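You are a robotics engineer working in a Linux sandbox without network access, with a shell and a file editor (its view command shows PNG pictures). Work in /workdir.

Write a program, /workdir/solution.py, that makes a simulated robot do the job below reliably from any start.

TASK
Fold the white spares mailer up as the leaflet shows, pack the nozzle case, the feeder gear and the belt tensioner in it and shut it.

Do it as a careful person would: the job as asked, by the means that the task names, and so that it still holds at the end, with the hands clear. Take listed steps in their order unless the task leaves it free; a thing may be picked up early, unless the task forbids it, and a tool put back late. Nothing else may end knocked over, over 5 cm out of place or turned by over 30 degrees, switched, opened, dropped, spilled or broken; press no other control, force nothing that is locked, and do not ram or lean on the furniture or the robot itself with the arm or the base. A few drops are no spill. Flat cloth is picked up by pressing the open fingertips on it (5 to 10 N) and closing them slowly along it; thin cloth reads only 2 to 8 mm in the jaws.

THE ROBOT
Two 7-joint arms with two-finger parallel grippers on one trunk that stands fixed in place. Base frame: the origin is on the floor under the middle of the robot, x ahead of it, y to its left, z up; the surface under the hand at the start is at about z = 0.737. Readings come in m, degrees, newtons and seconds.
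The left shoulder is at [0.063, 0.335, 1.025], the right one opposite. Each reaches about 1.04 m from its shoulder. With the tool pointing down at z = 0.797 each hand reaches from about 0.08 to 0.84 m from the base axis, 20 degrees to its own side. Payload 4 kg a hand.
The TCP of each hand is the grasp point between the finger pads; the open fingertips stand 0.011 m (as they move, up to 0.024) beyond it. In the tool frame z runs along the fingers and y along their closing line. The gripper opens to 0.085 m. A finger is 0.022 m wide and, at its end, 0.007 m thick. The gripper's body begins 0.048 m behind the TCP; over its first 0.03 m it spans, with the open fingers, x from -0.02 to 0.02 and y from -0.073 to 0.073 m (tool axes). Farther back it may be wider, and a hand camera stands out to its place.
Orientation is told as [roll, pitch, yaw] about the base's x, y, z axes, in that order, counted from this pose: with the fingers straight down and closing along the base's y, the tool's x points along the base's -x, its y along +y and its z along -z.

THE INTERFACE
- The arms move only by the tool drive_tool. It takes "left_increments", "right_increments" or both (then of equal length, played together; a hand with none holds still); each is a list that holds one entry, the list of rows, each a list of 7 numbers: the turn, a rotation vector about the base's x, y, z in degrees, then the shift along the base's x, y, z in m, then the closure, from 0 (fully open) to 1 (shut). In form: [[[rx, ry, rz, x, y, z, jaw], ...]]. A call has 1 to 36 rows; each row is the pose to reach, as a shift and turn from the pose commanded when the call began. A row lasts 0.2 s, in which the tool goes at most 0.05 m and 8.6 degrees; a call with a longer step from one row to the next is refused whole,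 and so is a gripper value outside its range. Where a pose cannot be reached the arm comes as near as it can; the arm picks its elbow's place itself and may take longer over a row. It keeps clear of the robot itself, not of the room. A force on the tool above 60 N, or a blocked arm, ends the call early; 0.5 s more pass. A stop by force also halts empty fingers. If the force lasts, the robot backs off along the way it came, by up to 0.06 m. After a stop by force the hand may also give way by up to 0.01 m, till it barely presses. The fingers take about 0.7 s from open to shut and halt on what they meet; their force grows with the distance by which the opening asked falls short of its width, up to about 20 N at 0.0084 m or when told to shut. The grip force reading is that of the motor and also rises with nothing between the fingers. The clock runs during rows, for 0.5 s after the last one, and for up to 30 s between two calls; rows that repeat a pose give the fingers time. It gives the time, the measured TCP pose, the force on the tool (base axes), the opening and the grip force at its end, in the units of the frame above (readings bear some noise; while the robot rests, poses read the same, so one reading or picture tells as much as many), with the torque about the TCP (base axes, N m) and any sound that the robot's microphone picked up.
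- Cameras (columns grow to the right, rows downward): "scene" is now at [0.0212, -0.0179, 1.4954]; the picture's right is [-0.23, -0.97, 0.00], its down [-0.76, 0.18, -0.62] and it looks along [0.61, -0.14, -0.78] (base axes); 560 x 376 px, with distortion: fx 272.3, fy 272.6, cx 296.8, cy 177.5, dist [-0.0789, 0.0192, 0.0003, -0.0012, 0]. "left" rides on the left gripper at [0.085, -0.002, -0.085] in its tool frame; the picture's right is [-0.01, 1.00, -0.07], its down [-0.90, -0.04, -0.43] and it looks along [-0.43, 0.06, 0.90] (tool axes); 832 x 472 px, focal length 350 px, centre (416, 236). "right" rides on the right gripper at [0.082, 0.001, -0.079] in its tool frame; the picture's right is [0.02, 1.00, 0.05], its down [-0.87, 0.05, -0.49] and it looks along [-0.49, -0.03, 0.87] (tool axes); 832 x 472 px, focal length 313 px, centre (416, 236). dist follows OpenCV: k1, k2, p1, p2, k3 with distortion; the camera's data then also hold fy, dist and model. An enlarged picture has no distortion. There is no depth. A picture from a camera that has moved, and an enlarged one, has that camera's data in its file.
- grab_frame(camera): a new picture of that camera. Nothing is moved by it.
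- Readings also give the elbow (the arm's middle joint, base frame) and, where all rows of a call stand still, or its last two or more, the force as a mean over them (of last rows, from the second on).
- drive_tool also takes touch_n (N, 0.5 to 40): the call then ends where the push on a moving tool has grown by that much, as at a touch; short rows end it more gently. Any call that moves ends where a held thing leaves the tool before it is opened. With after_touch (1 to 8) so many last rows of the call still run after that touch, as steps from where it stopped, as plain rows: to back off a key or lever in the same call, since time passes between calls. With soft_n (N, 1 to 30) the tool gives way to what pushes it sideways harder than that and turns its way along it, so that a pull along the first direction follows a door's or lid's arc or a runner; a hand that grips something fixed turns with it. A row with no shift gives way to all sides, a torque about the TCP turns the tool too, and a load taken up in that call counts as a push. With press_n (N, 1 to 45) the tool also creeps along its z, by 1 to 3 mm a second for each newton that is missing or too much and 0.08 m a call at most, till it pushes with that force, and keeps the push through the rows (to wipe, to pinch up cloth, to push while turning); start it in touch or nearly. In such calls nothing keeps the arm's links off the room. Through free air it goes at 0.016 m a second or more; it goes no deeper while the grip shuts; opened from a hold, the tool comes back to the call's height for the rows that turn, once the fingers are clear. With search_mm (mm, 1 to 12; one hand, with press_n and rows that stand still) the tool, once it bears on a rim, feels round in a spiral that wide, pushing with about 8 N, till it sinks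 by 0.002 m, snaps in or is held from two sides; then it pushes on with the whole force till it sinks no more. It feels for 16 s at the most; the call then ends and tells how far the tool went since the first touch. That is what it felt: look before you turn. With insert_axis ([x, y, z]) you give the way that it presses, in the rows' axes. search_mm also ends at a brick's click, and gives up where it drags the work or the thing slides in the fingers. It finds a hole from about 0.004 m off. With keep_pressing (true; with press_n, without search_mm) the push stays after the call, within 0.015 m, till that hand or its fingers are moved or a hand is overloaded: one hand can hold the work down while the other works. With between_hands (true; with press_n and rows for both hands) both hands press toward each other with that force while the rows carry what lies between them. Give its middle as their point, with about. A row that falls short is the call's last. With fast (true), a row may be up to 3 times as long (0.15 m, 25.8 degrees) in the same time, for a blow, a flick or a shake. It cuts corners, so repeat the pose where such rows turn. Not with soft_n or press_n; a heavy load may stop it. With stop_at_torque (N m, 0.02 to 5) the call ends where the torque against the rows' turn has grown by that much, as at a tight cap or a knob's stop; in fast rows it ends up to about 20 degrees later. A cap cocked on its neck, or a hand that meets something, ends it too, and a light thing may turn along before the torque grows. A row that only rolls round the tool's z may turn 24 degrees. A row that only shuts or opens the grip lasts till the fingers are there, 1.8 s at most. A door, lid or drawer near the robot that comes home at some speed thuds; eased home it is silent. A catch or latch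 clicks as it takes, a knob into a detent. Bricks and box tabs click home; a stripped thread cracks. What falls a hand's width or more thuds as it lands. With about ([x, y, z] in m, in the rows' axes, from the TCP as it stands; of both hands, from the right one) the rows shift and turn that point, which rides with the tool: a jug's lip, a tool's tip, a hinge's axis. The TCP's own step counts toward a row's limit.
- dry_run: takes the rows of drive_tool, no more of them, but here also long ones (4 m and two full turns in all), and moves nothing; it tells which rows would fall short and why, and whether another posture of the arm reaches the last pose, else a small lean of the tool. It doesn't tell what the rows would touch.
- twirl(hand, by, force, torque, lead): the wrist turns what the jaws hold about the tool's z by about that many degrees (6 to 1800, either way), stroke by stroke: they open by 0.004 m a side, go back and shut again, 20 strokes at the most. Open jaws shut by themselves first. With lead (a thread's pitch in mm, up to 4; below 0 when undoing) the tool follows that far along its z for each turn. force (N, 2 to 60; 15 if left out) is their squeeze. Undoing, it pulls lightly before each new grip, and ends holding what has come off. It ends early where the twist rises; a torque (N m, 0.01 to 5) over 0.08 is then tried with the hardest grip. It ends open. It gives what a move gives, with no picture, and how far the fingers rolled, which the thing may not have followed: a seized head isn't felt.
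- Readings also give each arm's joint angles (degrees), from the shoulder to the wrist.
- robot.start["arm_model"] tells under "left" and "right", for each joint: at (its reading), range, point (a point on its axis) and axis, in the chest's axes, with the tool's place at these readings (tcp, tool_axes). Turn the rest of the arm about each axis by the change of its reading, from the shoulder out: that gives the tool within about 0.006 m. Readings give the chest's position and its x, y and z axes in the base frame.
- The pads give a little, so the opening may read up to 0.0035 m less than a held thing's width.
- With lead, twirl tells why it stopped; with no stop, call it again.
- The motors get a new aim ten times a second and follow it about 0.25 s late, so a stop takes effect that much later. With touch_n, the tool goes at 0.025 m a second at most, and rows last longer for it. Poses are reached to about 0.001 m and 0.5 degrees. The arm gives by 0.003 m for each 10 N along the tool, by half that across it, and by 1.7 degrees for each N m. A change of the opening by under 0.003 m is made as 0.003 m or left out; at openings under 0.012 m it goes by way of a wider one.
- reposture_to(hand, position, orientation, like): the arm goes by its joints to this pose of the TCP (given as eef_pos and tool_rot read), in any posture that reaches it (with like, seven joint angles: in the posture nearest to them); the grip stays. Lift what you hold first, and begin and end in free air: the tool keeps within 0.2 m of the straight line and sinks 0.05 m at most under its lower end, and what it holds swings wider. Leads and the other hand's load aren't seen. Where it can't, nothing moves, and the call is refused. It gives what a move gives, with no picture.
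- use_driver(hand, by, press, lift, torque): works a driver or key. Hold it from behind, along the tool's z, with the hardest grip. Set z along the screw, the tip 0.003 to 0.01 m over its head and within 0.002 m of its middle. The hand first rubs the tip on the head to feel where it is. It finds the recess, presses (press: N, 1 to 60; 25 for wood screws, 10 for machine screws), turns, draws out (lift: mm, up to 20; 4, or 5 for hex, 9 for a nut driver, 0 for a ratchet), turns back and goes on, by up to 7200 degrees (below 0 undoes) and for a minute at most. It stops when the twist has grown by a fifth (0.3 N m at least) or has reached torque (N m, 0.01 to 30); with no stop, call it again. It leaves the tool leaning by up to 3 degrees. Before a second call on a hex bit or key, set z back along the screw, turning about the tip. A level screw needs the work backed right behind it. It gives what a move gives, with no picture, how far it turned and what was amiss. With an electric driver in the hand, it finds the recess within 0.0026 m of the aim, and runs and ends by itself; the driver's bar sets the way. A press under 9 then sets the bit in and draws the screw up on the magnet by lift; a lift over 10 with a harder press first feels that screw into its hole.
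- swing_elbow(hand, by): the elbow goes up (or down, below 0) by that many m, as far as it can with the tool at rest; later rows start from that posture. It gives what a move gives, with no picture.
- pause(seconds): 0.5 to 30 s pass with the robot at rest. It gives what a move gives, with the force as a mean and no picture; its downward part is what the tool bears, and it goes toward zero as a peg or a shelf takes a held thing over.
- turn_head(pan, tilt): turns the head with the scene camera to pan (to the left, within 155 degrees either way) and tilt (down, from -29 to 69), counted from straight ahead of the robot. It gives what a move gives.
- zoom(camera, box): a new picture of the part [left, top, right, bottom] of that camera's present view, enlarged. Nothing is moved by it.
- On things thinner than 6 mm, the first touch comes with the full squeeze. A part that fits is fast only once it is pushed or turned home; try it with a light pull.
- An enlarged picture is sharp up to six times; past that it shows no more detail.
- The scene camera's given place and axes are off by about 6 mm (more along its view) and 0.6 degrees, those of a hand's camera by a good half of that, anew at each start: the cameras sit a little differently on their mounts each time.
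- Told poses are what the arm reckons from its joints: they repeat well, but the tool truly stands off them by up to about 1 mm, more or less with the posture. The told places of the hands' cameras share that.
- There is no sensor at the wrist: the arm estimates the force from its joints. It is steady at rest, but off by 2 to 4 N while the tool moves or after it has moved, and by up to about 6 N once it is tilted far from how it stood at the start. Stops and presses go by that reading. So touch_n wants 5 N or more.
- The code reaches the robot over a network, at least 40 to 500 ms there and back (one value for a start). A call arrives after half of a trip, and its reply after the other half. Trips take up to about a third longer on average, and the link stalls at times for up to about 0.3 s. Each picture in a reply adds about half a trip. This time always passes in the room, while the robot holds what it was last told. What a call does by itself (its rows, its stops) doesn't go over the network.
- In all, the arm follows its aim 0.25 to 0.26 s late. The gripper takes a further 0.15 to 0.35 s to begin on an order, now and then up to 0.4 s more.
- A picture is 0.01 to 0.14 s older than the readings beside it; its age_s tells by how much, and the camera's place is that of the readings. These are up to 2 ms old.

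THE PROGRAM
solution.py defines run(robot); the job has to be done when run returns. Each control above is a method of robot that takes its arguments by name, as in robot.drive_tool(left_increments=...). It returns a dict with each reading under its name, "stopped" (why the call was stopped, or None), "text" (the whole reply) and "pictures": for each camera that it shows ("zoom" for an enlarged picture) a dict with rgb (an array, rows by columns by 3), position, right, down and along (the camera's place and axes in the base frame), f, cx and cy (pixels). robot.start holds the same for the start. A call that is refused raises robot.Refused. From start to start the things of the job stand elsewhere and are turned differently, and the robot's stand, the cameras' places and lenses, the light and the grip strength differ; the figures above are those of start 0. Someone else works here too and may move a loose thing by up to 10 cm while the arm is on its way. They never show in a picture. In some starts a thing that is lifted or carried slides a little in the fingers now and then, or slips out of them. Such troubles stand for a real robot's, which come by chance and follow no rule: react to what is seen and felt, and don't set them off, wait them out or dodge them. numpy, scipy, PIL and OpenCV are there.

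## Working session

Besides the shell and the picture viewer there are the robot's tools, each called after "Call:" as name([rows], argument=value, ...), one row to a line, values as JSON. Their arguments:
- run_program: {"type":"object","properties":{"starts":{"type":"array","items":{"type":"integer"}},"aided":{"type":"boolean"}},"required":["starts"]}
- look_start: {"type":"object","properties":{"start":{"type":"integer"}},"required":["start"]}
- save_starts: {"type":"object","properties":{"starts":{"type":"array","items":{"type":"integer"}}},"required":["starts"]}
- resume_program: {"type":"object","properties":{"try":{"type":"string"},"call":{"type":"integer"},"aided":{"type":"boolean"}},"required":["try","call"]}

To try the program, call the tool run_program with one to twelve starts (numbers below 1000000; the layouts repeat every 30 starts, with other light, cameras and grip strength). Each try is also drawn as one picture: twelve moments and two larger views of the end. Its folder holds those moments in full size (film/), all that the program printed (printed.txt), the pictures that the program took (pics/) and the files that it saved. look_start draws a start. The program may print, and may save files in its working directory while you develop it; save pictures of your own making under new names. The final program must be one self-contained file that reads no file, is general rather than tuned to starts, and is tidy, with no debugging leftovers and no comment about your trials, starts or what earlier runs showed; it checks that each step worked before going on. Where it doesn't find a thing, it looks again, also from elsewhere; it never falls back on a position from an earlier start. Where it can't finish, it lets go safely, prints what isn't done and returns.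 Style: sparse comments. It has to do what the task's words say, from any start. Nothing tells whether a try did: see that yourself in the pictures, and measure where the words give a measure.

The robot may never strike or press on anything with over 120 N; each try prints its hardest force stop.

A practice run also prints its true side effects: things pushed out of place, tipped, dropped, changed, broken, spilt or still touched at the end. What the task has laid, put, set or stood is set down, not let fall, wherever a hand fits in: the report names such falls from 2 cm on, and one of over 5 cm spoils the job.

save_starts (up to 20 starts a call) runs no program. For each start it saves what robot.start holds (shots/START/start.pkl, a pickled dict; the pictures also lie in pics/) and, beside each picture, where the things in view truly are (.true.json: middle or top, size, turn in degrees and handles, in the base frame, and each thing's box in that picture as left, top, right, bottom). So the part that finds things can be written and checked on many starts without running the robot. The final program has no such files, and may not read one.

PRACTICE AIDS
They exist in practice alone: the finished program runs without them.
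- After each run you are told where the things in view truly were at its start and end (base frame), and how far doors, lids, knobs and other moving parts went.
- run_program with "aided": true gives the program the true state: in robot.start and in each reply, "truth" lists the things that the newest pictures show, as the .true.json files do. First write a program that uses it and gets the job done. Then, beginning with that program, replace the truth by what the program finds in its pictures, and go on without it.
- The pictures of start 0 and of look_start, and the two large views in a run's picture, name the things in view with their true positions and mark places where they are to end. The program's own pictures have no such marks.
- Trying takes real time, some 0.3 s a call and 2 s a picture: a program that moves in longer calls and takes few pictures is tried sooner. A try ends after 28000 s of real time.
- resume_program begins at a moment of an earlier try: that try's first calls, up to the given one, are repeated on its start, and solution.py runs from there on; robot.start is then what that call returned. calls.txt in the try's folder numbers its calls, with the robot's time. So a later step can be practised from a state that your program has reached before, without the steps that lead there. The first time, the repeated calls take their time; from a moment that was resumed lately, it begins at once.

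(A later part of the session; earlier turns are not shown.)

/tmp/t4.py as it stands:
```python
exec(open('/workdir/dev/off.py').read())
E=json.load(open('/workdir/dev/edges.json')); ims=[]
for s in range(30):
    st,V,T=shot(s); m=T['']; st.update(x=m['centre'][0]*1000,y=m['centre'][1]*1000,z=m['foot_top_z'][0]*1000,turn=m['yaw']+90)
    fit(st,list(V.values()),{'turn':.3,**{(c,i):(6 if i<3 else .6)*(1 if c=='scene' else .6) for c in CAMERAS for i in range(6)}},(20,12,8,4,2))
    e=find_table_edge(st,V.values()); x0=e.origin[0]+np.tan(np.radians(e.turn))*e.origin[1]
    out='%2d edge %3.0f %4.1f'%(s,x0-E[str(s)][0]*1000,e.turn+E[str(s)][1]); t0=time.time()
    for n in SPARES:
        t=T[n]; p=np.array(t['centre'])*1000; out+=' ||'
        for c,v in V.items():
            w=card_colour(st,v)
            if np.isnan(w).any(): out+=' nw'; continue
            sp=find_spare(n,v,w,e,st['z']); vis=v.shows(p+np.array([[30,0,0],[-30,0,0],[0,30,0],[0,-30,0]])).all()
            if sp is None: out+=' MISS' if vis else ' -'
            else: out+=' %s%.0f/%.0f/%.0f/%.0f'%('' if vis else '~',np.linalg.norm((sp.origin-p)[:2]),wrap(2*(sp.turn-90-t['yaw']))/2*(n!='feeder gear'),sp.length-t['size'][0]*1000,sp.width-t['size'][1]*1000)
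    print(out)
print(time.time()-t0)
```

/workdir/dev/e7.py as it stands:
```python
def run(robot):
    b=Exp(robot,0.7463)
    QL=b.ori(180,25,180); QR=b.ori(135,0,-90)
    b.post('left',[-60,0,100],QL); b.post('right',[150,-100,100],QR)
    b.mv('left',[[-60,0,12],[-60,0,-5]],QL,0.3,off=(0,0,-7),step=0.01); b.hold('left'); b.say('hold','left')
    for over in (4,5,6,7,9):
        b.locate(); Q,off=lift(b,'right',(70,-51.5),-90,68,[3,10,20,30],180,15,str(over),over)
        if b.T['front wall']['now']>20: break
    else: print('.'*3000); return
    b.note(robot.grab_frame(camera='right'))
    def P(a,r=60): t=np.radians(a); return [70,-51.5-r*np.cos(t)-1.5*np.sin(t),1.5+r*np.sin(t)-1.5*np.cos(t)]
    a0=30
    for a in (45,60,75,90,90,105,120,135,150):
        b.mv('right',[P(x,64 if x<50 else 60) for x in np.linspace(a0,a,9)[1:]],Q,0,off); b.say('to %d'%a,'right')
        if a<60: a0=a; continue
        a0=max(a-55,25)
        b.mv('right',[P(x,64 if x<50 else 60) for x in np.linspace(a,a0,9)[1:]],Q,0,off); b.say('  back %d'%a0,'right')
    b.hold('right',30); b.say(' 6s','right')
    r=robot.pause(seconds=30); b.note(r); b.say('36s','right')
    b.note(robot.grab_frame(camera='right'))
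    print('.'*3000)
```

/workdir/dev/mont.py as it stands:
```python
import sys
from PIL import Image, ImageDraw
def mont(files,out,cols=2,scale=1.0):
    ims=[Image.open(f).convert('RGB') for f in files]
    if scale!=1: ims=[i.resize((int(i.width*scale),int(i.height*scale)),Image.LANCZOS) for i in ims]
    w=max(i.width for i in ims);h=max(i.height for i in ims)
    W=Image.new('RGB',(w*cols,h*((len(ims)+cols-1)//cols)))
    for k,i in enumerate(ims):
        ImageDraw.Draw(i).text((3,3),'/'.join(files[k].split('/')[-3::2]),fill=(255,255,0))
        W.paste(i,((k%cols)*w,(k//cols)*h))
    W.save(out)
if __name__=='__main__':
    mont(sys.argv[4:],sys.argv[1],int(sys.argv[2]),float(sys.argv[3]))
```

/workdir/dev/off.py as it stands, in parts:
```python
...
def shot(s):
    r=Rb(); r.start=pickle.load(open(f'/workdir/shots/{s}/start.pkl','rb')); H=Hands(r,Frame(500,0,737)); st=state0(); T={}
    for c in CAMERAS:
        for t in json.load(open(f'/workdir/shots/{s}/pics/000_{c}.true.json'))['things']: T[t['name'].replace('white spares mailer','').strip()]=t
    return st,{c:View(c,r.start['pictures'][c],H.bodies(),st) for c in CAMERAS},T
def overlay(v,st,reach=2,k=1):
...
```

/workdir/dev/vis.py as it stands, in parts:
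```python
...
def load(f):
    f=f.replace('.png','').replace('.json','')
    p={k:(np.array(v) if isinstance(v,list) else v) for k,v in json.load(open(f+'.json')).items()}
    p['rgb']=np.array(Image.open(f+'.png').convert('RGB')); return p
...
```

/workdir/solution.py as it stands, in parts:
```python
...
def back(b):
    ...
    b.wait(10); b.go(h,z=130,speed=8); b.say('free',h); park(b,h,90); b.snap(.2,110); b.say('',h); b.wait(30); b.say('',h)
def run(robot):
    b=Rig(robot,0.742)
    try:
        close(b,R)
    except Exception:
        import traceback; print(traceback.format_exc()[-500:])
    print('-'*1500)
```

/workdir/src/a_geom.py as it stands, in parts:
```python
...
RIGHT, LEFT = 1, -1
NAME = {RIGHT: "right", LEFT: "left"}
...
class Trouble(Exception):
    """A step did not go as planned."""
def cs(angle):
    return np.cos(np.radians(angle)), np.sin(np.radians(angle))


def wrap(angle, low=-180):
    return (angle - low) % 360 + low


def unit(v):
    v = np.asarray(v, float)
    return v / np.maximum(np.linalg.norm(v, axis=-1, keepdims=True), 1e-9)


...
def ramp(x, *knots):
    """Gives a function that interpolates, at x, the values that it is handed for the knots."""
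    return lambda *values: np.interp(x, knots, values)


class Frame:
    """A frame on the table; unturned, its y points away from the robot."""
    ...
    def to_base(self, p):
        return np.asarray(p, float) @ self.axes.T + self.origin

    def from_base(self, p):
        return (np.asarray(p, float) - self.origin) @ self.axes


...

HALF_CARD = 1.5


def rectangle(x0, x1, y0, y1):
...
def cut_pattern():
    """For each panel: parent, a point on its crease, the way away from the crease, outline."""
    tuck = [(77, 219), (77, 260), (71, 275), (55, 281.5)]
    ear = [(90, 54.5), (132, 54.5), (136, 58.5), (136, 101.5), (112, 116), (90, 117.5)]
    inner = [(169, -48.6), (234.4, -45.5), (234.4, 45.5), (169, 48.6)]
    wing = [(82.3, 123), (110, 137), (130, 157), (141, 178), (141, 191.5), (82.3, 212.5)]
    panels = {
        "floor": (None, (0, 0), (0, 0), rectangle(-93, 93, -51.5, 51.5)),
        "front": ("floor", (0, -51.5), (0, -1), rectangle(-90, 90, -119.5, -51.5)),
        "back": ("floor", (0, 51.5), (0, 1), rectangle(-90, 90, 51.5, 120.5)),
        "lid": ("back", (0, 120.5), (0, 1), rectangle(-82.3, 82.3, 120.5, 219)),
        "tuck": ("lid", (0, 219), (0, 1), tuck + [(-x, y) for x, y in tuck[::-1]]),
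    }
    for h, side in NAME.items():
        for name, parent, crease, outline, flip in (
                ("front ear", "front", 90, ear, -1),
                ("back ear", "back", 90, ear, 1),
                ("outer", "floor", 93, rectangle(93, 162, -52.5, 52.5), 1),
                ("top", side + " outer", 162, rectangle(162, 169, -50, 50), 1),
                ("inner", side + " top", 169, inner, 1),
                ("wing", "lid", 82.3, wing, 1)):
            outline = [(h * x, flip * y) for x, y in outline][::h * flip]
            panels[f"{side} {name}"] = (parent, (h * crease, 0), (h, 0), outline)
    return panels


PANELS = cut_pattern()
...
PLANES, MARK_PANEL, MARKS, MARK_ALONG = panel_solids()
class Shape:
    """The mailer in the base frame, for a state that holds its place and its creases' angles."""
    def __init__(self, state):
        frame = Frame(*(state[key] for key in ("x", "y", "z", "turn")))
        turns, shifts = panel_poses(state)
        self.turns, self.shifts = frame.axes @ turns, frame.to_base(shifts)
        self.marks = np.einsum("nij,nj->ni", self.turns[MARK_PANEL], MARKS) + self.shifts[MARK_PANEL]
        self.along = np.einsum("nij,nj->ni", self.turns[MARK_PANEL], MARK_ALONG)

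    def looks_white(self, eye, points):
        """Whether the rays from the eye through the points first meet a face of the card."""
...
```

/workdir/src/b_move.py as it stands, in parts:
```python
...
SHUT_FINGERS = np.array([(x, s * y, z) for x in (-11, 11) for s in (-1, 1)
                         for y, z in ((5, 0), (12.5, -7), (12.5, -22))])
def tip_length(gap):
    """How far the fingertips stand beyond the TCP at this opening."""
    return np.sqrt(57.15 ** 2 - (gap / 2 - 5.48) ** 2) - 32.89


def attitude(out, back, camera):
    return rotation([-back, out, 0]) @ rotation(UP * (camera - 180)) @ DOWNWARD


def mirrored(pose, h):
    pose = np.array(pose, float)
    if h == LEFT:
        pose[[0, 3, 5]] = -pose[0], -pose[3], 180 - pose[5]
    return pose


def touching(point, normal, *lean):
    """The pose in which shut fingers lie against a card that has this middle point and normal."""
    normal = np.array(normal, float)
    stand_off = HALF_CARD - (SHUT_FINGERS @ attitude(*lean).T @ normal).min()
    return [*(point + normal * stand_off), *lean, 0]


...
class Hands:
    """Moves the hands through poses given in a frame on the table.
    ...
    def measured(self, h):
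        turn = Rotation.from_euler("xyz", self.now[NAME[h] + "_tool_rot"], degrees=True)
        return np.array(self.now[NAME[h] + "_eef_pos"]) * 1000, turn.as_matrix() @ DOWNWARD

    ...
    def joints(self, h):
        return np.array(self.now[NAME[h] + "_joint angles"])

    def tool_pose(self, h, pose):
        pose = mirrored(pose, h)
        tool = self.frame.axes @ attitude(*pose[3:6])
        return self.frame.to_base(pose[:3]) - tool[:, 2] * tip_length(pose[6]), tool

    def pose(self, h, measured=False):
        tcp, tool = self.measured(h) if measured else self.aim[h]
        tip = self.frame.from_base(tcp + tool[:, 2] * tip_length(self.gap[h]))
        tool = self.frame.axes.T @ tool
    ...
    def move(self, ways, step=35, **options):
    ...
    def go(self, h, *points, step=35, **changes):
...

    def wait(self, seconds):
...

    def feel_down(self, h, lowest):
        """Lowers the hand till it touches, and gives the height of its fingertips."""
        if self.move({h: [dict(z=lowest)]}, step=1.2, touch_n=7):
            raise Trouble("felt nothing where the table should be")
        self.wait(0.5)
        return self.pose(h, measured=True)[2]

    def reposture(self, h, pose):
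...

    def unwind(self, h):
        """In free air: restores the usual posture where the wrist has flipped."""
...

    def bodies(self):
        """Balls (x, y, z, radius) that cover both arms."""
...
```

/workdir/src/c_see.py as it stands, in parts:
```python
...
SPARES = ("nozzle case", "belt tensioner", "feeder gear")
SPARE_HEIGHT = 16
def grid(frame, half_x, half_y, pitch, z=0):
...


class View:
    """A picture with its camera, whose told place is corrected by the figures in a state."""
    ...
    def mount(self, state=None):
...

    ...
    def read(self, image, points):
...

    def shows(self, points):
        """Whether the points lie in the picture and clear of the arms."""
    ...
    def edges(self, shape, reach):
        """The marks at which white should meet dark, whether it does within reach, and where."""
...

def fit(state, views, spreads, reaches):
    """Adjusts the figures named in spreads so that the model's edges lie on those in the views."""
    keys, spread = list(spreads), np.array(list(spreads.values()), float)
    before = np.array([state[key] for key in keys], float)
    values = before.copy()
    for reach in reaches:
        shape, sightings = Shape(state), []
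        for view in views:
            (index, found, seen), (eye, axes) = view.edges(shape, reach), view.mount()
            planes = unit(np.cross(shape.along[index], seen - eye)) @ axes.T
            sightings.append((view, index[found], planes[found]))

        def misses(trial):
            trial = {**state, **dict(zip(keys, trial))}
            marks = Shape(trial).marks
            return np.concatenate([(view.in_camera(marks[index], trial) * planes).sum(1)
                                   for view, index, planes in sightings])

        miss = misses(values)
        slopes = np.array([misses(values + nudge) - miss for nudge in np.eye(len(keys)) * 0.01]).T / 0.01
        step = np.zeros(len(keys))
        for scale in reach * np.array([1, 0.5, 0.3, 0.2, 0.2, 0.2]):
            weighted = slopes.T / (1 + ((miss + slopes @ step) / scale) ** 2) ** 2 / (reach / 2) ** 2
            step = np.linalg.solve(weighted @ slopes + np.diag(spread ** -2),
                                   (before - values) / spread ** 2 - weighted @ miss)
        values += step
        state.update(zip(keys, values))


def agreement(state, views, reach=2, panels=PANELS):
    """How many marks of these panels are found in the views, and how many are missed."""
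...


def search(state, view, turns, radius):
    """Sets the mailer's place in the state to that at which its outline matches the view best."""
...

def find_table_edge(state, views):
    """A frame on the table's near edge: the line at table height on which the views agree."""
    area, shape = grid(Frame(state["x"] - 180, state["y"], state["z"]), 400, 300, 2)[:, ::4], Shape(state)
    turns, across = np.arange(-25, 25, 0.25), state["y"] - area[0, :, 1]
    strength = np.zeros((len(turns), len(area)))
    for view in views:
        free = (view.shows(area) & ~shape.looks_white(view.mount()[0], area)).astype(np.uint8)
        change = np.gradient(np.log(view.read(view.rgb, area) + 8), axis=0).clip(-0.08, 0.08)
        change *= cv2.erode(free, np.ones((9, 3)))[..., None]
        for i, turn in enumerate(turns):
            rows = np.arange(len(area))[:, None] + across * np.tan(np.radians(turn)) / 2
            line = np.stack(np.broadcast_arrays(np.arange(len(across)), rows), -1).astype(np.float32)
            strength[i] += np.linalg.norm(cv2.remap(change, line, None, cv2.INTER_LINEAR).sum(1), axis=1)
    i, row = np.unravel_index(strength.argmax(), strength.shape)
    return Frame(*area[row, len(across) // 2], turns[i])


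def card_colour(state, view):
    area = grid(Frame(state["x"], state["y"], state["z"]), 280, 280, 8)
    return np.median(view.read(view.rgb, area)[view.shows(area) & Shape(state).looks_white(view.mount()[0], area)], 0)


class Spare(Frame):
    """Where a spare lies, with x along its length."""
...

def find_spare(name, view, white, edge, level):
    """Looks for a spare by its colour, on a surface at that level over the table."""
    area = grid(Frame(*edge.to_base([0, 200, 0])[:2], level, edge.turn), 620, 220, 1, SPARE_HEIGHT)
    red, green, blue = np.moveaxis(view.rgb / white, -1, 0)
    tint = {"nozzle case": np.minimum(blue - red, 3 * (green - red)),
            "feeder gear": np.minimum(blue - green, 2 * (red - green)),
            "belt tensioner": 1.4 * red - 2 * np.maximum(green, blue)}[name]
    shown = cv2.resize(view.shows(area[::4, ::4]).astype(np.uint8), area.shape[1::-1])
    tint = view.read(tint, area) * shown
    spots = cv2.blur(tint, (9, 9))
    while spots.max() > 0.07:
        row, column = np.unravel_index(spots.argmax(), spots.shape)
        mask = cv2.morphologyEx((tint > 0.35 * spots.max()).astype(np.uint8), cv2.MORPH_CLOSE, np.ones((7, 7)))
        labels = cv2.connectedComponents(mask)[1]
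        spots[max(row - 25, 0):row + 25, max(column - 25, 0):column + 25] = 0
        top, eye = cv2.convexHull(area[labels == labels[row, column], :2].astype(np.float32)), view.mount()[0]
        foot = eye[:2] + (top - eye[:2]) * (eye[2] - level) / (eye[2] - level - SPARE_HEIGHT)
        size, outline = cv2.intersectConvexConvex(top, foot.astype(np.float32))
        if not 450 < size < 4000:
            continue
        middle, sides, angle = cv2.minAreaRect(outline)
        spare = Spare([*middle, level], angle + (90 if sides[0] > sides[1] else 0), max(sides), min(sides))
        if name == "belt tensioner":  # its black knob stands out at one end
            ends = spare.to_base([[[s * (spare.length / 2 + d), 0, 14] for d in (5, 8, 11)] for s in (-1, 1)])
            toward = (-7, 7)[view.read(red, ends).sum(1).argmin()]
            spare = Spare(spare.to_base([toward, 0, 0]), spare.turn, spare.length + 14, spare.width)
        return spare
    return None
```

```bash
cd /workdir && python3 - <<'E'
s=open('src/c_see.py').read()
i=s.index('def find_spare')
s=s[:i]+'''def find_spare(name, state, view, white, edge):
    """Looks for a spare by its colour, on the table or in the mailer."""
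    level, eye = state["z"], view.mount()[0]
    area = grid(Frame(*edge.to_base([0, 200, 0]), edge.turn), 620, 220, 4, SPARE_HEIGHT)
    red, green, blue = np.moveaxis(view.rgb / white, -1, 0)
    tint = {"nozzle case": np.minimum(blue - red, 3 * (green - red)),
            "feeder gear": np.minimum(blue - green, 2 * (red - green)),
            "belt tensioner": 1.4 * red - 2 * np.maximum(green, blue)}[name]
    spots = cv2.blur(view.read(tint, area).clip(0) * view.shows(area), (3, 3))
    while spots.max() > 0.04:
        peak, spot = spots.max(), area[np.unravel_index(spots.argmax(), spots.shape)]
        spots[np.linalg.norm(area - spot, axis=-1) < 30] = 0
        near = grid(Frame(*spot), 90, 90, 1)
        mask = view.read(tint, near) > 0.25 * peak
        if name == "nozzle case":  # its top bears a white label
            card = cv2.dilate(Shape(state).looks_white(eye, near).astype(np.uint8), np.ones((13, 13)))
            mask |= (view.read(blue, near) > 0.62) & (card == 0)
        mask = cv2.morphologyEx((mask & view.shows(near)).astype(np.uint8), cv2.MORPH_CLOSE, np.ones((7, 7)))
        labels = cv2.connectedComponents(mask)[1]
        top = cv2.convexHull(near[labels == labels[88:93, 88:93].max(), :2].astype(np.float32))
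        foot = eye[:2] + (top - eye[:2]) * (eye[2] - level) / (eye[2] - level - SPARE_HEIGHT)
        size, outline = cv2.intersectConvexConvex(top, foot.astype(np.float32))
        if not 450 < size < 4000:
            continue
        middle, sides, angle = cv2.minAreaRect(outline)
        spare = Spare([*middle, level], angle + (90 if sides[0] > sides[1] else 0), max(sides), min(sides))
        if name == "belt tensioner":  # its black knob stands out at one end
            ends = spare.to_base([[[s * (spare.length / 2 + d), 0, 14] for d in (5, 8, 11)] for s in (-1, 1)])
            toward = (-7, 7)[view.read(red, ends).sum(1).argmin()]
            spare = Spare(spare.to_base([toward, 0, 0]), spare.turn, spare.length + 14, spare.width)
        return spare
    return None
'''
s=s.replace('''    i, row = np.unravel_index(strength.argmax(), strength.shape)''','''    strength *= abs(area[:, 0, 0] - state["x"] + 160) < 140
    i, row = np.unravel_index(strength.argmax(), strength.shape)''').replace('state["x"] - 180','state["x"] - 160')
open('src/c_see.py','w').write(s)
E
sed -i "s/find_spare(n,v,w,e,st\['z'\])/find_spare(n,st,v,w,e)/" /tmp/t4.py; python3 -W ignore /tmp/t4.py
```

```text
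 0 edge -14 -0.8 || 1/0/-6/-6 1/-0/-5/-6 2/-1/-3/-2 || 1/-2/3/11 ~2/0/-1/1 3/-1/4/1 || - 2/-0/-4/-5 -
 1 edge  -5 -0.2 || 6/-3/-1/-5 3/-1/-1/-3 - || 1/-3/3/3 - 3/0/-0/0 || 2/0/-6/-7 - 2/0/-4/-4
 2 edge  -2  0.2 || 2/-0/0/-2 1/0/-3/-3 2/-0/-1/1 || 4/-2/4/1 3/0/-0/-2 3/-0/3/1 || 3/-0/-5/-6 4/-0/-2/-8 -
 3 edge  17 -0.5 || 7/-5/-10/-5 4/0/-5/-4 - || 3/-13/-1/1 - 1/-1/-1/-3 || 3/0/-8/-11 - 2/0/-4/-8
 4 edge  24 -2.2 || 4/1/-5/3 ~3/0/-8/-8 4/0/-4/-0 || ~16/-3/-8/-1 - 2/-0/-3/-3 || 3/0/-1/-6 - -
 5 edge   4 -0.5 || ~3/0/-6/-4 3/-1/-6/-7 2/1/-4/-0 || 4/2/3/1 4/1/1/-1 - || 3/0/-6/-10 1/-0/-9/-11 2/0/-5/-6
 6 edge   6 -0.2 || 3/-3/-1/1 ~4/-0/-4/-4 4/-1/-1/1 || 2/6/4/6 3/0/1/1 ~18/87/-19/-0 || 2/-0/-4/-4 2/0/-7/-7 4/-0/-1/-4
 7 edge  -7 -0.2 || ~22/86/-26/-21 - 3/-0/-1/-4 || 4/1/-7/-0 - 3/0/-2/0 || 1/0/-4/-7 2/0/-5/-6 1/-0/-4/-6
 8 edge  -6 -0.8 || 2/-1/-4/-2 ~21/44/-12/-14 2/-1/-3/-3 || 3/1/-2/-2 ~3/1/-2/-5 3/-0/-3/0 || 2/0/-4/-5 3/0/-2/-3 ~658/0/-5/-21
 9 edge  10 -0.8 || ~24/82/-24/-21 - 2/-0/-3/-4 || 3/0/1/-2 - 2/0/-0/-3 || 2/0/-6/-7 2/0/-6/-8 2/0/-5/-6
10 edge -10  0.2 || 6/-1/-7/-6 ~5/-1/-5/-4 - || 0/-2/2/4 1/-1/-3/0 2/0/3/1 || 2/-0/-7/-9 - 3/0/-0/-1
11 edge  11 -1.2 || 3/-1/-7/-4 3/-1/-3/-3 3/1/-3/-5 || 1/-1/3/3 1/1/-1/-2 2/1/4/-0 || 1/0/-7/-8 ~782/0/49/-25 1/-0/-4/-7
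12 edge  37  0.8 || ~26/-69/-26/-20 1/1/-2/-5 3/0/-3/-4 || 2/4/-1/-1 1/1/0/-5 3/-0/-2/-2 || 2/0/-5/-6 4/0/-3/-3 -
13 edge -116  0.5 || 2/1/1/-5 1/1/0/-3 ~8/0/-18/-5 || 3/-0/3/4 2/-1/-2/-1 3/-1/0/1 || 2/0/-3/-4 2/0/-8/-8 3/0/-2/-8
14 edge  12  0.2 || - ~25/46/-16/-17 ~23/74/-24/-21 || 1/-2/4/3 - 3/-1/0/-1 || 2/0/-2/-8 1/-0/-7/-9 3/0/-1/-4
15 edge   4 -1.0 || 2/2/-5/-0 2/-0/0/0 - || 2/2/-5/-3 ~11/-86/-26/-4 - || 3/0/-8/-9 ~11/-0/-8/-25 3/0/-6/-7
16 edge  11  0.0 || 3/0/-4/-5 3/-1/-2/-3 3/-2/-4/-2 || 2/3/0/2 3/1/0/-5 2/0/-1/-1 || ~3/-0/-4/-7 ~5/-0/-9/-9 2/0/-4/-5
17 edge   1  0.5 || 2/3/-5/-6 ~16/-21/1/-16 3/1/-3/-0 || 3/2/5/1 - 3/0/0/-1 || 3/0/-3/-3 2/-0/-2/-3 2/-0/-2/-7
18 edge   6  0.5 || 3/-0/-7/-2 ~18/24/-5/-18 3/-0/-2/-1 || 3/2/7/4 2/-1/-0/-4 2/0/-1/1 || - - -
19 edge  17 -1.8 || 3/-1/-0/-2 - 3/1/-1/-3 || 1/3/6/0 ~3/-1/-0/-2 3/-0/-1/-2 || - - 3/-0/-3/-4
20 edge  -0 -0.2 || ~4/0/-3/-3 - 3/0/-0/-3 || 2/1/1/1 - 2/1/-0/1 || ~8/-0/-5/-5 4/-0/-1/-1 3/-0/-2/-2
21 edge   9 -1.0 || - ~13/-0/-21/-6 5/0/-8/-7 || 3/-1/1/-1 - 2/0/1/1 || 3/0/-4/-6 - 2/-0/-3/-4
22 edge   2 -0.2 || 4/2/-3/-2 4/-1/-1/-3 - || 5/-1/1/8 - 3/-1/1/1 || 1/-0/-9/-10 2/0/-8/-8 2/0/-5/-5
23 edge -10  0.5 || MISS MISS MISS || 5/-2/5/7 ~4/0/2/1 - || 2/-0/-0/-3 1/0/-5/-7 4/-0/-1/-2
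24 edge   2 -0.5 || 2/2/-2/-6 - 2/-0/-1/-4 || 3/3/2/1 ~24/89/-20/-3 2/-0/1/-1 || 4/0/-3/-6 3/-0/-4/-4 ~10/-0/-4/-21
25 edge  -9  0.0 || 3/-2/-4/-2 - 3/0/-2/0 || 3/-0/1/4 3/1/-0/1 - || 4/0/-3/-9 ~4/0/-8/-16 ~4/-0/-5/-7
26 edge  -7 -0.8 || 4/-1/-5/-2 3/0/-5/-1 ~4/1/-6/-7 || 2/1/2/1 1/-0/-4/-3 2/-1/-0/-2 || 3/-0/-3/-6 2/0/-6/-7 2/-0/-2/-3
27 edge  19  0.0 || - ~4/1/-5/-4 - || 2/1/1/-2 - 2/1/1/0 || ~4/-0/-8/-11 2/-0/-6/-8 2/0/-4/-5
28 edge   4  0.2 || 2/-0/-1/-3 2/0/0/1 2/0/-4/-4 || 7/6/4/4 - 4/0/-0/2 || 6/0/-5/-6 - 4/0/-5/-6
29 edge  13 -0.5 || - ~4/1/-5/-4 4/1/-8/-3 || 3/-3/2/-1 2/-1/-4/-3 2/0/1/0 || ~1/0/-2/-9 ~4/-0/-5/-9 2/0/-3/-3
0.2656362056732178
```

```bash
cd /workdir && python3 dev/mont.py dev/m.png 3 0.62 shots/13/pics/000_{scene,left,right}.png shots/23/pics/000_{scene,left,right}.png
```

```text
(no output)
```

View /workdir/dev/m.png

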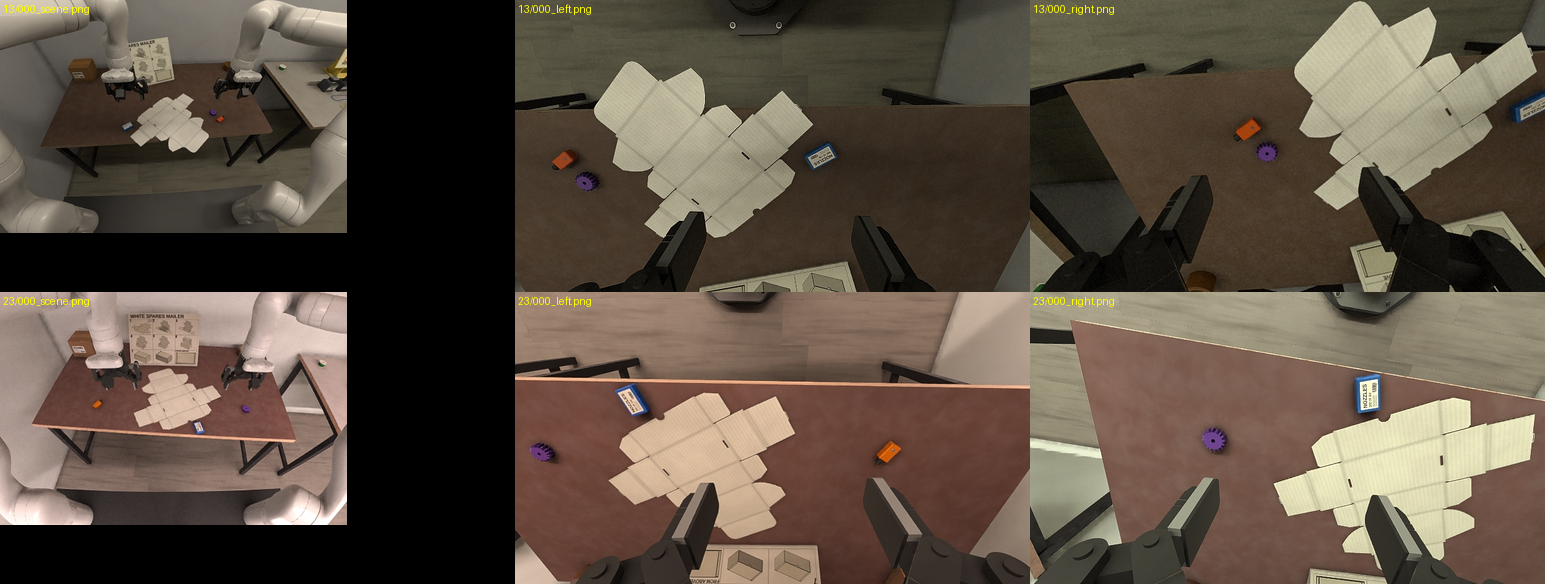

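```bash
cd /workdir && python3 - <<'E'
s=open('src/c_see.py').read()
i=s.index('def find_table_edge'); j=s.index('def card_colour')
s=s[:i]+'''def find_table_edge(state, views):
    """A frame on the table's near edge: the line at which its colour ends in all the views."""
    area, shape = grid(Frame(state["x"] - 160, state["y"], state["z"]), 400, 300, 2)[:, ::4], Shape(state)
    turns, across, behind = np.arange(-25, 25, 0.25), state["y"] - area[0, :, 1], area[:, 0, 0] - state["x"]
    strength = np.zeros((len(turns), len(area)))
    for view in views:
        free = (view.shows(area) & ~shape.looks_white(view.mount()[0], area)).astype(np.uint8)
        free, plan = cv2.erode(free, np.ones((9, 3))) > 0, np.log(view.read(view.rgb, area) + 8)
        table = plan[free & (behind[:, None] > -60)]
        if len(table) < 200:
            continue
        plan = cv2.blur(plan - np.median(table, 0), (1, 1))
        unlike = np.linalg.norm(plan - 0.8 * plan.mean(2, keepdims=True), axis=2).clip(0.05, 0.2)
        change = -np.gradient(unlike, axis=0) * free
        for i, turn in enumerate(turns):
            rows = np.arange(len(area))[:, None] + across * np.tan(np.radians(turn)) / 2
            line = np.stack(np.broadcast_arrays(np.arange(len(across)), rows), -1).astype(np.float32)
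            strength[i] += cv2.remap(change, line, None, cv2.INTER_LINEAR).sum(1)
    i, row = np.unravel_index((cv2.blur(strength, (3, 1)) * (abs(behind + 160) < 140)).argmax(), strength.shape)
    return Frame(*area[row, len(across) // 2], turns[i])


'''.replace("cv2.blur(plan - np.median(table, 0), (1, 1))","plan - np.median(table, 0)").replace("plan = plan - np","plan -= np")+s[j:]
s=s.replace("mask |= (view.read(blue, near) > 0.62) & (card == 0)","mask |= (view.read(blue, near) > 0.62) & (card == 0) & (edge.from_base(near)[..., 1] > 12)")
open('src/c_see.py','w').write(s)
E
python3 -W ignore /tmp/t4.py | cut -c1-62 | paste - -
```

```text
 0 edge -16 -0.8 || 1/0/-6/-6 1/-0/-5/-6 2/-1/-3/-2 || 1/-2/3/	 1 edge  -5 -0.2 || 6/-3/-1/-5 3/-1/-1/-3 - || 1/-3/3/3 - 3/0/
 2 edge  -2  0.2 || 2/-0/0/-2 1/0/-3/-3 2/-0/-1/1 || 4/-2/4/1 	 3 edge  17 -0.2 || 7/-6/-9/-5 4/0/-5/-4 - || 2/5/-1/1 - 1/-0/
 4 edge   8 -2.5 || 4/0/-5/2 ~3/0/-8/-8 4/0/-4/-0 || ~17/-5/-9	 5 edge   4 -0.5 || ~3/0/-6/-4 3/-1/-6/-7 2/1/-4/-0 || 4/2/3/1
 6 edge   6 -0.2 || 3/-3/-1/1 ~4/-0/-4/-4 4/-1/-1/1 || 2/6/4/6	 7 edge  -9 -0.2 || ~22/86/-26/-21 - 3/-0/-2/-4 || 4/1/-8/-0 -
 8 edge  -6 -0.8 || 2/-1/-4/-2 ~21/44/-12/-14 2/-1/-3/-3 || 3/	 9 edge   6 -0.5 || ~24/82/-24/-21 - 2/1/-3/-4 || 3/0/1/-2 - 2
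10 edge -10  0.5 || 6/-0/-7/-5 ~5/-1/-4/-4 - || 1/-4/2/4 1/-1/	11 edge  11 -1.2 || 3/-1/-7/-4 3/-1/-3/-3 3/1/-3/-5 || 1/-1/3/
12 edge  29  0.5 || ~26/-69/-26/-19 2/0/-3/-4 3/0/-3/-4 || 2/4	13 edge   8  0.8 || 3/-2/2/-5 2/1/0/-3 ~8/1/-18/-6 || 3/-1/3/4
14 edge   9 -0.2 || - ~25/46/-16/-17 ~23/74/-24/-21 || 2/2/4/3	15 edge   4 -1.0 || 2/2/-5/-0 2/-0/0/0 - || 2/2/-5/-3 ~11/-86/
16 edge  12  0.2 || 3/1/-4/-5 3/-0/-2/-3 3/-2/-4/-2 || 2/3/0/2	17 edge   2  0.2 || 3/3/-5/-6 ~16/-21/1/-16 3/1/-3/-1 || 3/1/5
18 edge  -4  2.0 || 3/-0/-7/-2 ~18/24/-5/-18 3/-0/-2/-1 || 3/2	19 edge  17 -1.8 || 3/-1/-0/-2 - 3/1/-1/-3 || 1/3/6/0 ~3/-1/-0
20 edge  -0 -0.2 || ~4/0/-3/-3 - 3/0/-0/-3 || 2/1/1/1 - 2/1/-0	21 edge   9 -1.0 || - ~13/-0/-21/-6 5/0/-8/-7 || 3/-1/1/-1 - 2
22 edge   3  0.0 || 4/2/-3/-2 4/-0/-1/-3 - || 5/-1/1/8 - 3/-1/	23 edge -12  0.5 || 1/-0/-1/-2 1/1/-0/-3 2/0/-1/-2 || 5/-2/5/7
24 edge  15 -1.0 || 2/2/-3/-6 - 2/-0/-1/-4 || 3/4/2/1 - 2/-0/1	25 edge  -9  0.2 || 3/-2/-4/-2 - 3/0/-2/0 || 3/-0/2/4 2/0/-0/1
26 edge  -7 -0.5 || 4/-1/-5/-2 3/0/-5/-1 ~4/2/-6/-7 || 2/1/2/1	27 edge  14  0.8 || - ~3/1/-5/-4 - || 2/1/1/-2 - 2/0/1/0 || ~4
28 edge  15  0.5 || 2/-0/-2/-3 2/-0/0/0 2/0/-4/-4 || 7/6/3/4 -	29 edge  13 -0.2 || - ~4/1/-5/-4 4/2/-8/-3 || 3/-3/3/-0 2/-1/-
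0.27370500564575195	
```

```bash
cd /workdir && cat >> src/c_see.py <<'E'


class Eyes:
    """Keeps the state: the mailer's place, its creases' angles and the cameras' corrections."""

    def __init__(self, robot, hands):
        self.robot, self.hands = robot, hands
        self.fixes = {(camera, i): (7 if i < 3 else 0.6) * (1 if camera == "scene" else 0.6)
                      for camera in CAMERAS for i in range(6)}
        self.state = dict.fromkeys([*PANELS, *self.fixes], 0.0)
        self.expect_at(hands.frame)
        self.room, self.edge, self.whites = None, None, {}

    def mailer(self):
        return Frame(*(self.state[key] for key in PLACE))

    def expect_at(self, frame):
        self.state.update(zip(PLACE, (*frame.origin, frame.turn)))

    def view(self, camera):
        if camera != "scene":
            self.hands.wait(0.5)
        view = View(camera, self.robot.grab_frame(camera=camera)["pictures"][camera], self.hands.bodies(), self.state)
        if camera == "scene":
            self.room = view
        return view

    def close_up(self, points):
        pixels, size = self.room.pixels(points), self.room.whiteness.shape[::-1]
        box = np.clip([pixels.min(0) - 10, pixels.max(0) + 10], 0, size).astype(int).ravel().tolist()
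        picture = self.robot.zoom(camera="scene", box=box)["pictures"]["zoom"]
        return View("scene", picture, self.hands.bodies(), self.state)

    def find_blank(self, radius):
        search(self.state, self.view("scene"), np.arange(-180, 180, 6), radius)
        fit(self.state, [self.room], dict(x=20, y=20, turn=5), (16, 8, 5))
        found, missed = agreement(self.state, [self.room], 8)
        return found > max(missed, 60)

    def calibrate(self, views):
        """Corrects the cameras' places from several views of the flat blank."""
        for reaches in ((24, 16, 12), (8, 6, 4, 3, 2, 2)):
            fit(self.state, views, dict(x=30, y=30, turn=5, **self.fixes), reaches, dict.fromkeys(self.fixes, 0))
        if any(found < 2 * missed for found, missed in (agreement(self.state, [view]) for view in views)):
            self.state.update(dict.fromkeys(self.fixes, 0.0))
            return False
        self.whites = {view.camera: card_colour(self.state, view) for view in views}
        self.edge = find_table_edge(self.state, views)
        return True

    def follow(self, views, doubtful):
        state, place = self.state, dict(x=6, y=6, turn=3)
        creases = {name: 5 if abs(state[name]) > 8 or name == "lid" else 2 for name in PANELS if name != "floor"}
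        fit(state, views, {**place, **creases}, (10, 6))
        for name in doubtful:
            scores = {angle: np.subtract(*agreement({**state, name: angle}, views, 3.5)) - abs(angle - state[name]) / 9
                      for angle in [state[name], *range(0, 118, 3)]}
            state[name] = max(scores, key=scores.get)
        fit(state, views, {**place, **creases}, (6, 4, 3, 2, 2))
        found, missed = agreement(state, views)
        return found > max(1.3 * missed, 20)

    def look(self, *doubtful, hands=()):
        """Brings the state up to date; the creases named may stand at any angle."""
        expected, near = dict(self.state), [self.view(NAME[h]) for h in hands]
        if not self.follow([self.close_up(Shape(self.state).marks), *near], doubtful):
            self.state.update(expected)
            search(self.state, self.view("scene"), self.state["turn"] + np.arange(-40, 41, 4), 130)
            near = [self.view(NAME[h]) for h in NAME]
            if not self.follow([self.close_up(Shape(self.state).marks), *near], doubtful):
                self.state.update(expected)
                raise Trouble("the mailer doesn't look as it should")
        self.hands.frame = self.mailer()

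    def spare(self, name, view):
        return find_spare(name, self.state, view, self.whites[view.camera], self.edge)
E
python3 - <<'E'
s=open('/workdir/src/c_see.py').read()
s=s.replace('def fit(state, views, spreads, reaches):','def fit(state, views, spreads, reaches, likely=()):')
s=s.replace('''    before = np.array([state[key] for key in keys], float)
    values = before.copy()
''','''    values = np.array([state[key] for key in keys], float)
    before = np.array([likely[key] if key in likely else state[key] for key in keys], float)
''')
open('/workdir/src/c_see.py','w').write(s)
s=open('/workdir/src/a_geom.py').read()
s=s.replace('for key in ("x", "y", "z", "turn")))','for key in PLACE))').replace('HALF_CARD = 1.5\n','HALF_CARD = 1.5\nPLACE = ("x", "y", "z", "turn")\n')
open('/workdir/src/a_geom.py','w').write(s)
s=open('/workdir/src/b_move.py').read()
s=s.replace('''    def tool_pose(self, h, pose):
        pose = mirrored(pose, h)
        tool = self.frame.axes @ attitude(*pose[3:6])
        return self.frame.to_base(pose[:3]) - tool[:, 2] * tip_length(pose[6]), tool

    def pose(self, h, measured=False):
        tcp, tool = self.measured(h) if measured else self.aim[h]
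''','''    def tool_pose(self, h, pose, frame=None):
        pose, frame = mirrored(pose, h), frame or self.frame
        tool = frame.axes @ attitude(*pose[3:6])
        return frame.to_base(pose[:3]) - tool[:, 2] * tip_length(pose[6]), tool

    def pose(self, h, tool_pose=None):
        tcp, tool = tool_pose or self.aim[h]
''').replace("self.pose(h, measured=True)","self.pose(h, self.measured(h))")
open('/workdir/src/b_move.py','w').write(s)
E
cat > src/d_job.py <<'E'


# ---------------------------------------------------------------- planning

CORNER = np.array([145.0, 65.0, 0.0])  # where a fingertip fits between an ear and a side wall
WIDEST_SLANT = 70


def edge_at(edge, y):
    return edge.origin[0] - (y - edge.origin[1]) * np.tan(np.radians(edge.turn))


def overhanging_place(edge):
    """Where the blank lies square to the robot, with its front wall over the table's edge."""
    return Frame(edge_at(edge, 0) + 85 - 90 * abs(np.tan(np.radians(edge.turn))), 0, edge.origin[2])


def working_place(edge):
    x = max(edge_at(edge, 93) + 62, edge_at(edge, -93) + 62, edge_at(edge, 165) + 52, edge_at(edge, 0) + 80)
    return Frame(max(x, min(545, edge_at(edge, 0) + 120)), 0, edge.origin[2])


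def plan_drag(blank, edge):
    """The corner for the right fingertip, the left one opposite, and the places the blank goes through."""
    goal, plans = overhanging_place(edge), []
    if abs(blank.origin[0] - goal.origin[0]) < 6 and abs(blank.origin[1]) < 20 and abs(wrap(blank.turn)) < 5:
        return None

    def to_spare(frame, corner):
        return edge.from_base(frame.to_base([corner, -corner]))[:, 1].min() - 14

    for signs in itertools.product((1, -1), (1, -1), (0,)):
        corner, turn = CORNER * signs, wrap(blank.turn)
        slant = wrap(turn + np.degrees(np.arctan2(corner[1], corner[0])))
        if abs(slant) > WIDEST_SLANT + 4:
            continue
        way = [Frame(*blank.origin, turn)]
        for turn in np.linspace(turn, turn + np.clip(slant - turn, -WIDEST_SLANT, WIDEST_SLANT) - slant, 13):
            frame = Frame(np.interp(abs(turn), (0, 80), (goal.origin[0], edge_at(edge, 0) + 160)), *goal.origin[1:], turn)
            frame.origin[0] -= min(to_spare(frame, corner), 0)
            way.append(frame)
        cost = abs(turn) + (way[-1].origin[0] - goal.origin[0]) / 10 - 20 * min(to_spare(blank, corner) + 6, 0)
        plans.append((cost + abs(slant) / 50, corner, way))
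    return min(plans, key=lambda plan: plan[0])[1:]


def swept_points(blank, edge):
    """Points that the blank and the fingertips pass on the way to the table's edge."""
    points = np.vstack([MARKS[::6], [(170 * x, 85 * y, 0) for x in (-1, 1) for y in (-1, 1)]])
    frames = [blank, working_place(edge)]
    for _ in range(4):
        way = (plan_drag(blank, edge) or (None, [blank, blank]))[1]
        frames += [Frame(*place, blank.turn) for place in np.linspace(way[0].origin, way[1].origin, 8)] + way
        blank = way[-1]
    return np.vstack([frame.to_base(points) for frame in frames])


# ---------------------------------------------------------------- fingertip poses for the folds

def under_front_wall(angle):
    (c, s), by = cs(angle), ramp(angle, 0, 30, 60, 90, 150)
    radius, off = by(66, 56, 52, 54, 57), by(16, 15, 12, 10, 6)
    return [55, -51.5 - radius * c - off * s, 1.5 + radius * s - off * c, 0, -by(34, 34, 34, 34, 32), 90, 0]


def behind_tuck(angle):
    (c, s), by = cs(angle), ramp(angle, 10, 30, 60, 95, 118)
    return [by(56, 56, 55, 54, 52), 51.5 + 192 * c + by(20, 20, 22, 19, 17) * s, 1.5 + 192 * s - by(22, 24, 22, 16, 12) * c,
            by(67, 69, 72, 68, 55), by(-22, -18, -5, 10, 16), by(160, 160, 165, 180, 180), 0]


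def behind_lid(angle, radius=80):
    (c, s), by = cs(angle), ramp(angle, 118, 147)
    return touching([by(30, 20), 51.5 + radius * c, 1.5 + radius * s], [0, s, -c], by(40, 35), by(17, 0), 180)


def at_front_ear(angle):
    c, s = cs(angle)
    return touching([90 + 33 * c, -51.5 + 33 * s, 28], [s, -c, 0], np.interp(angle, (90, 155), (25, 10)), -6, 270)


def at_back_ear(angle):
    (c, s), by = cs(angle), ramp(angle, 0, 45, 90, 120, 155)
    return touching([90 + 33 * c, by(52, 52, 54, 56, 57) - 33 * s, by(22, 22, 24, 24, 22)], [s, c, 0],
                    by(48, 52, 45, 30, 10), by(0, -10, -15, -17, -20), 270)


def beside(x, z, out, gap=0):
    """The pose that has the inner fingertip at this place by a side wall."""
    c, s = cs(out)
    return [x + gap / 2 * c, -8, z - gap / 2 * s, out, -3, 270, gap]


def under_side(angle):
    (c, s), radius = cs(angle), np.interp(angle, (10, 60), (129, 120))
    return beside(93 + radius * c + 10 * s, max(8, 1.5 + radius * s - 12 * c), np.interp(angle, (30, 90), (45, 30)))


def over_inner_wall(angle, out, gap, off=2):
    (c, s), (half_c, half_s) = cs(angle), cs(angle / 2)
    return beside(93 - 7 * half_s - 46 * s + off * c, 70.5 + 7 * half_c + 46 * c + off * s, out, gap)


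def round_tuck(angle, gap=0):
    c, s = cs(angle - 4)
    return [52, 63 - 40 * s, 168.6 + 40 * c, 90, 0, angle - 4, gap]


def behind_wing(angle):
    c, s = cs(angle)
    return [82.3 + 42 * c + 4 * s, 85 - 42 * s + 8 * c, 118, 70, 0, 180, 70]


def on_lid(angle, along, out=0):
    c, s = cs(angle)
    return np.array([50.3 - along * s + out * c, 70.5 + along * c + out * s])


def over_tuck(angle, gap):
    c, s = cs(angle)
    y, z = on_lid(0, 98.5) + (10 * max(c, 0) - 43 * s, 43 * c + 2 * s)
    return [0, y + gap / 2, z, 0, 0, 0, gap]


def astride_lid(lid, tuck):
    """One fingertip on the lid, the other on the tuck flap."""
    c, s = cs(lid + tuck)
    front = on_lid(lid, 98.5) + (-43 * s - 1.5 * c, 43 * c - 1.5 * s)
    rear = on_lid(lid, np.interp(lid, (0, 60), (84, 53)), -1.5)
    y, z = rear - front
    return [0, *(front + rear) / 2, 0, -np.degrees(np.arctan2(z, y)), 0, np.hypot(y, z)]


def pressing_lid(angle, back=0):
    c, s = cs(back)
    return [0, *(on_lid(angle, 53, -1.5) + (-37.5 * c, 37.5 * s)), 0, back, 0, 75]


def sweep(pose, start, end, step=10):
    return [pose(angle) for angle in np.linspace(start, end, int(abs(end - start) / step) + 2)]


# ---------------------------------------------------------------- the job

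class Job:
    def __init__(self, robot):
        self.robot, self.hands = robot, Hands(robot, Frame(620, 0, 737))
        self.eyes = Eyes(robot, self.hands)
        self.go, self.wait, self.state = self.hands.go, self.hands.wait, self.eyes.state
        self.spares, self.holder = {}, None

    def steps(self):
        return [("find the mailer", self.survey),
                ("make room", self.make_room),
                ("bring the blank to the table's edge", self.square_up),
                ("fold up the front wall", self.fold_front),
                ("fold up the back wall", self.fold_back),
                ("fold in the right ears", lambda: self.fold_ears(RIGHT)),
                ("fold in the left ears", lambda: self.fold_ears(LEFT)),
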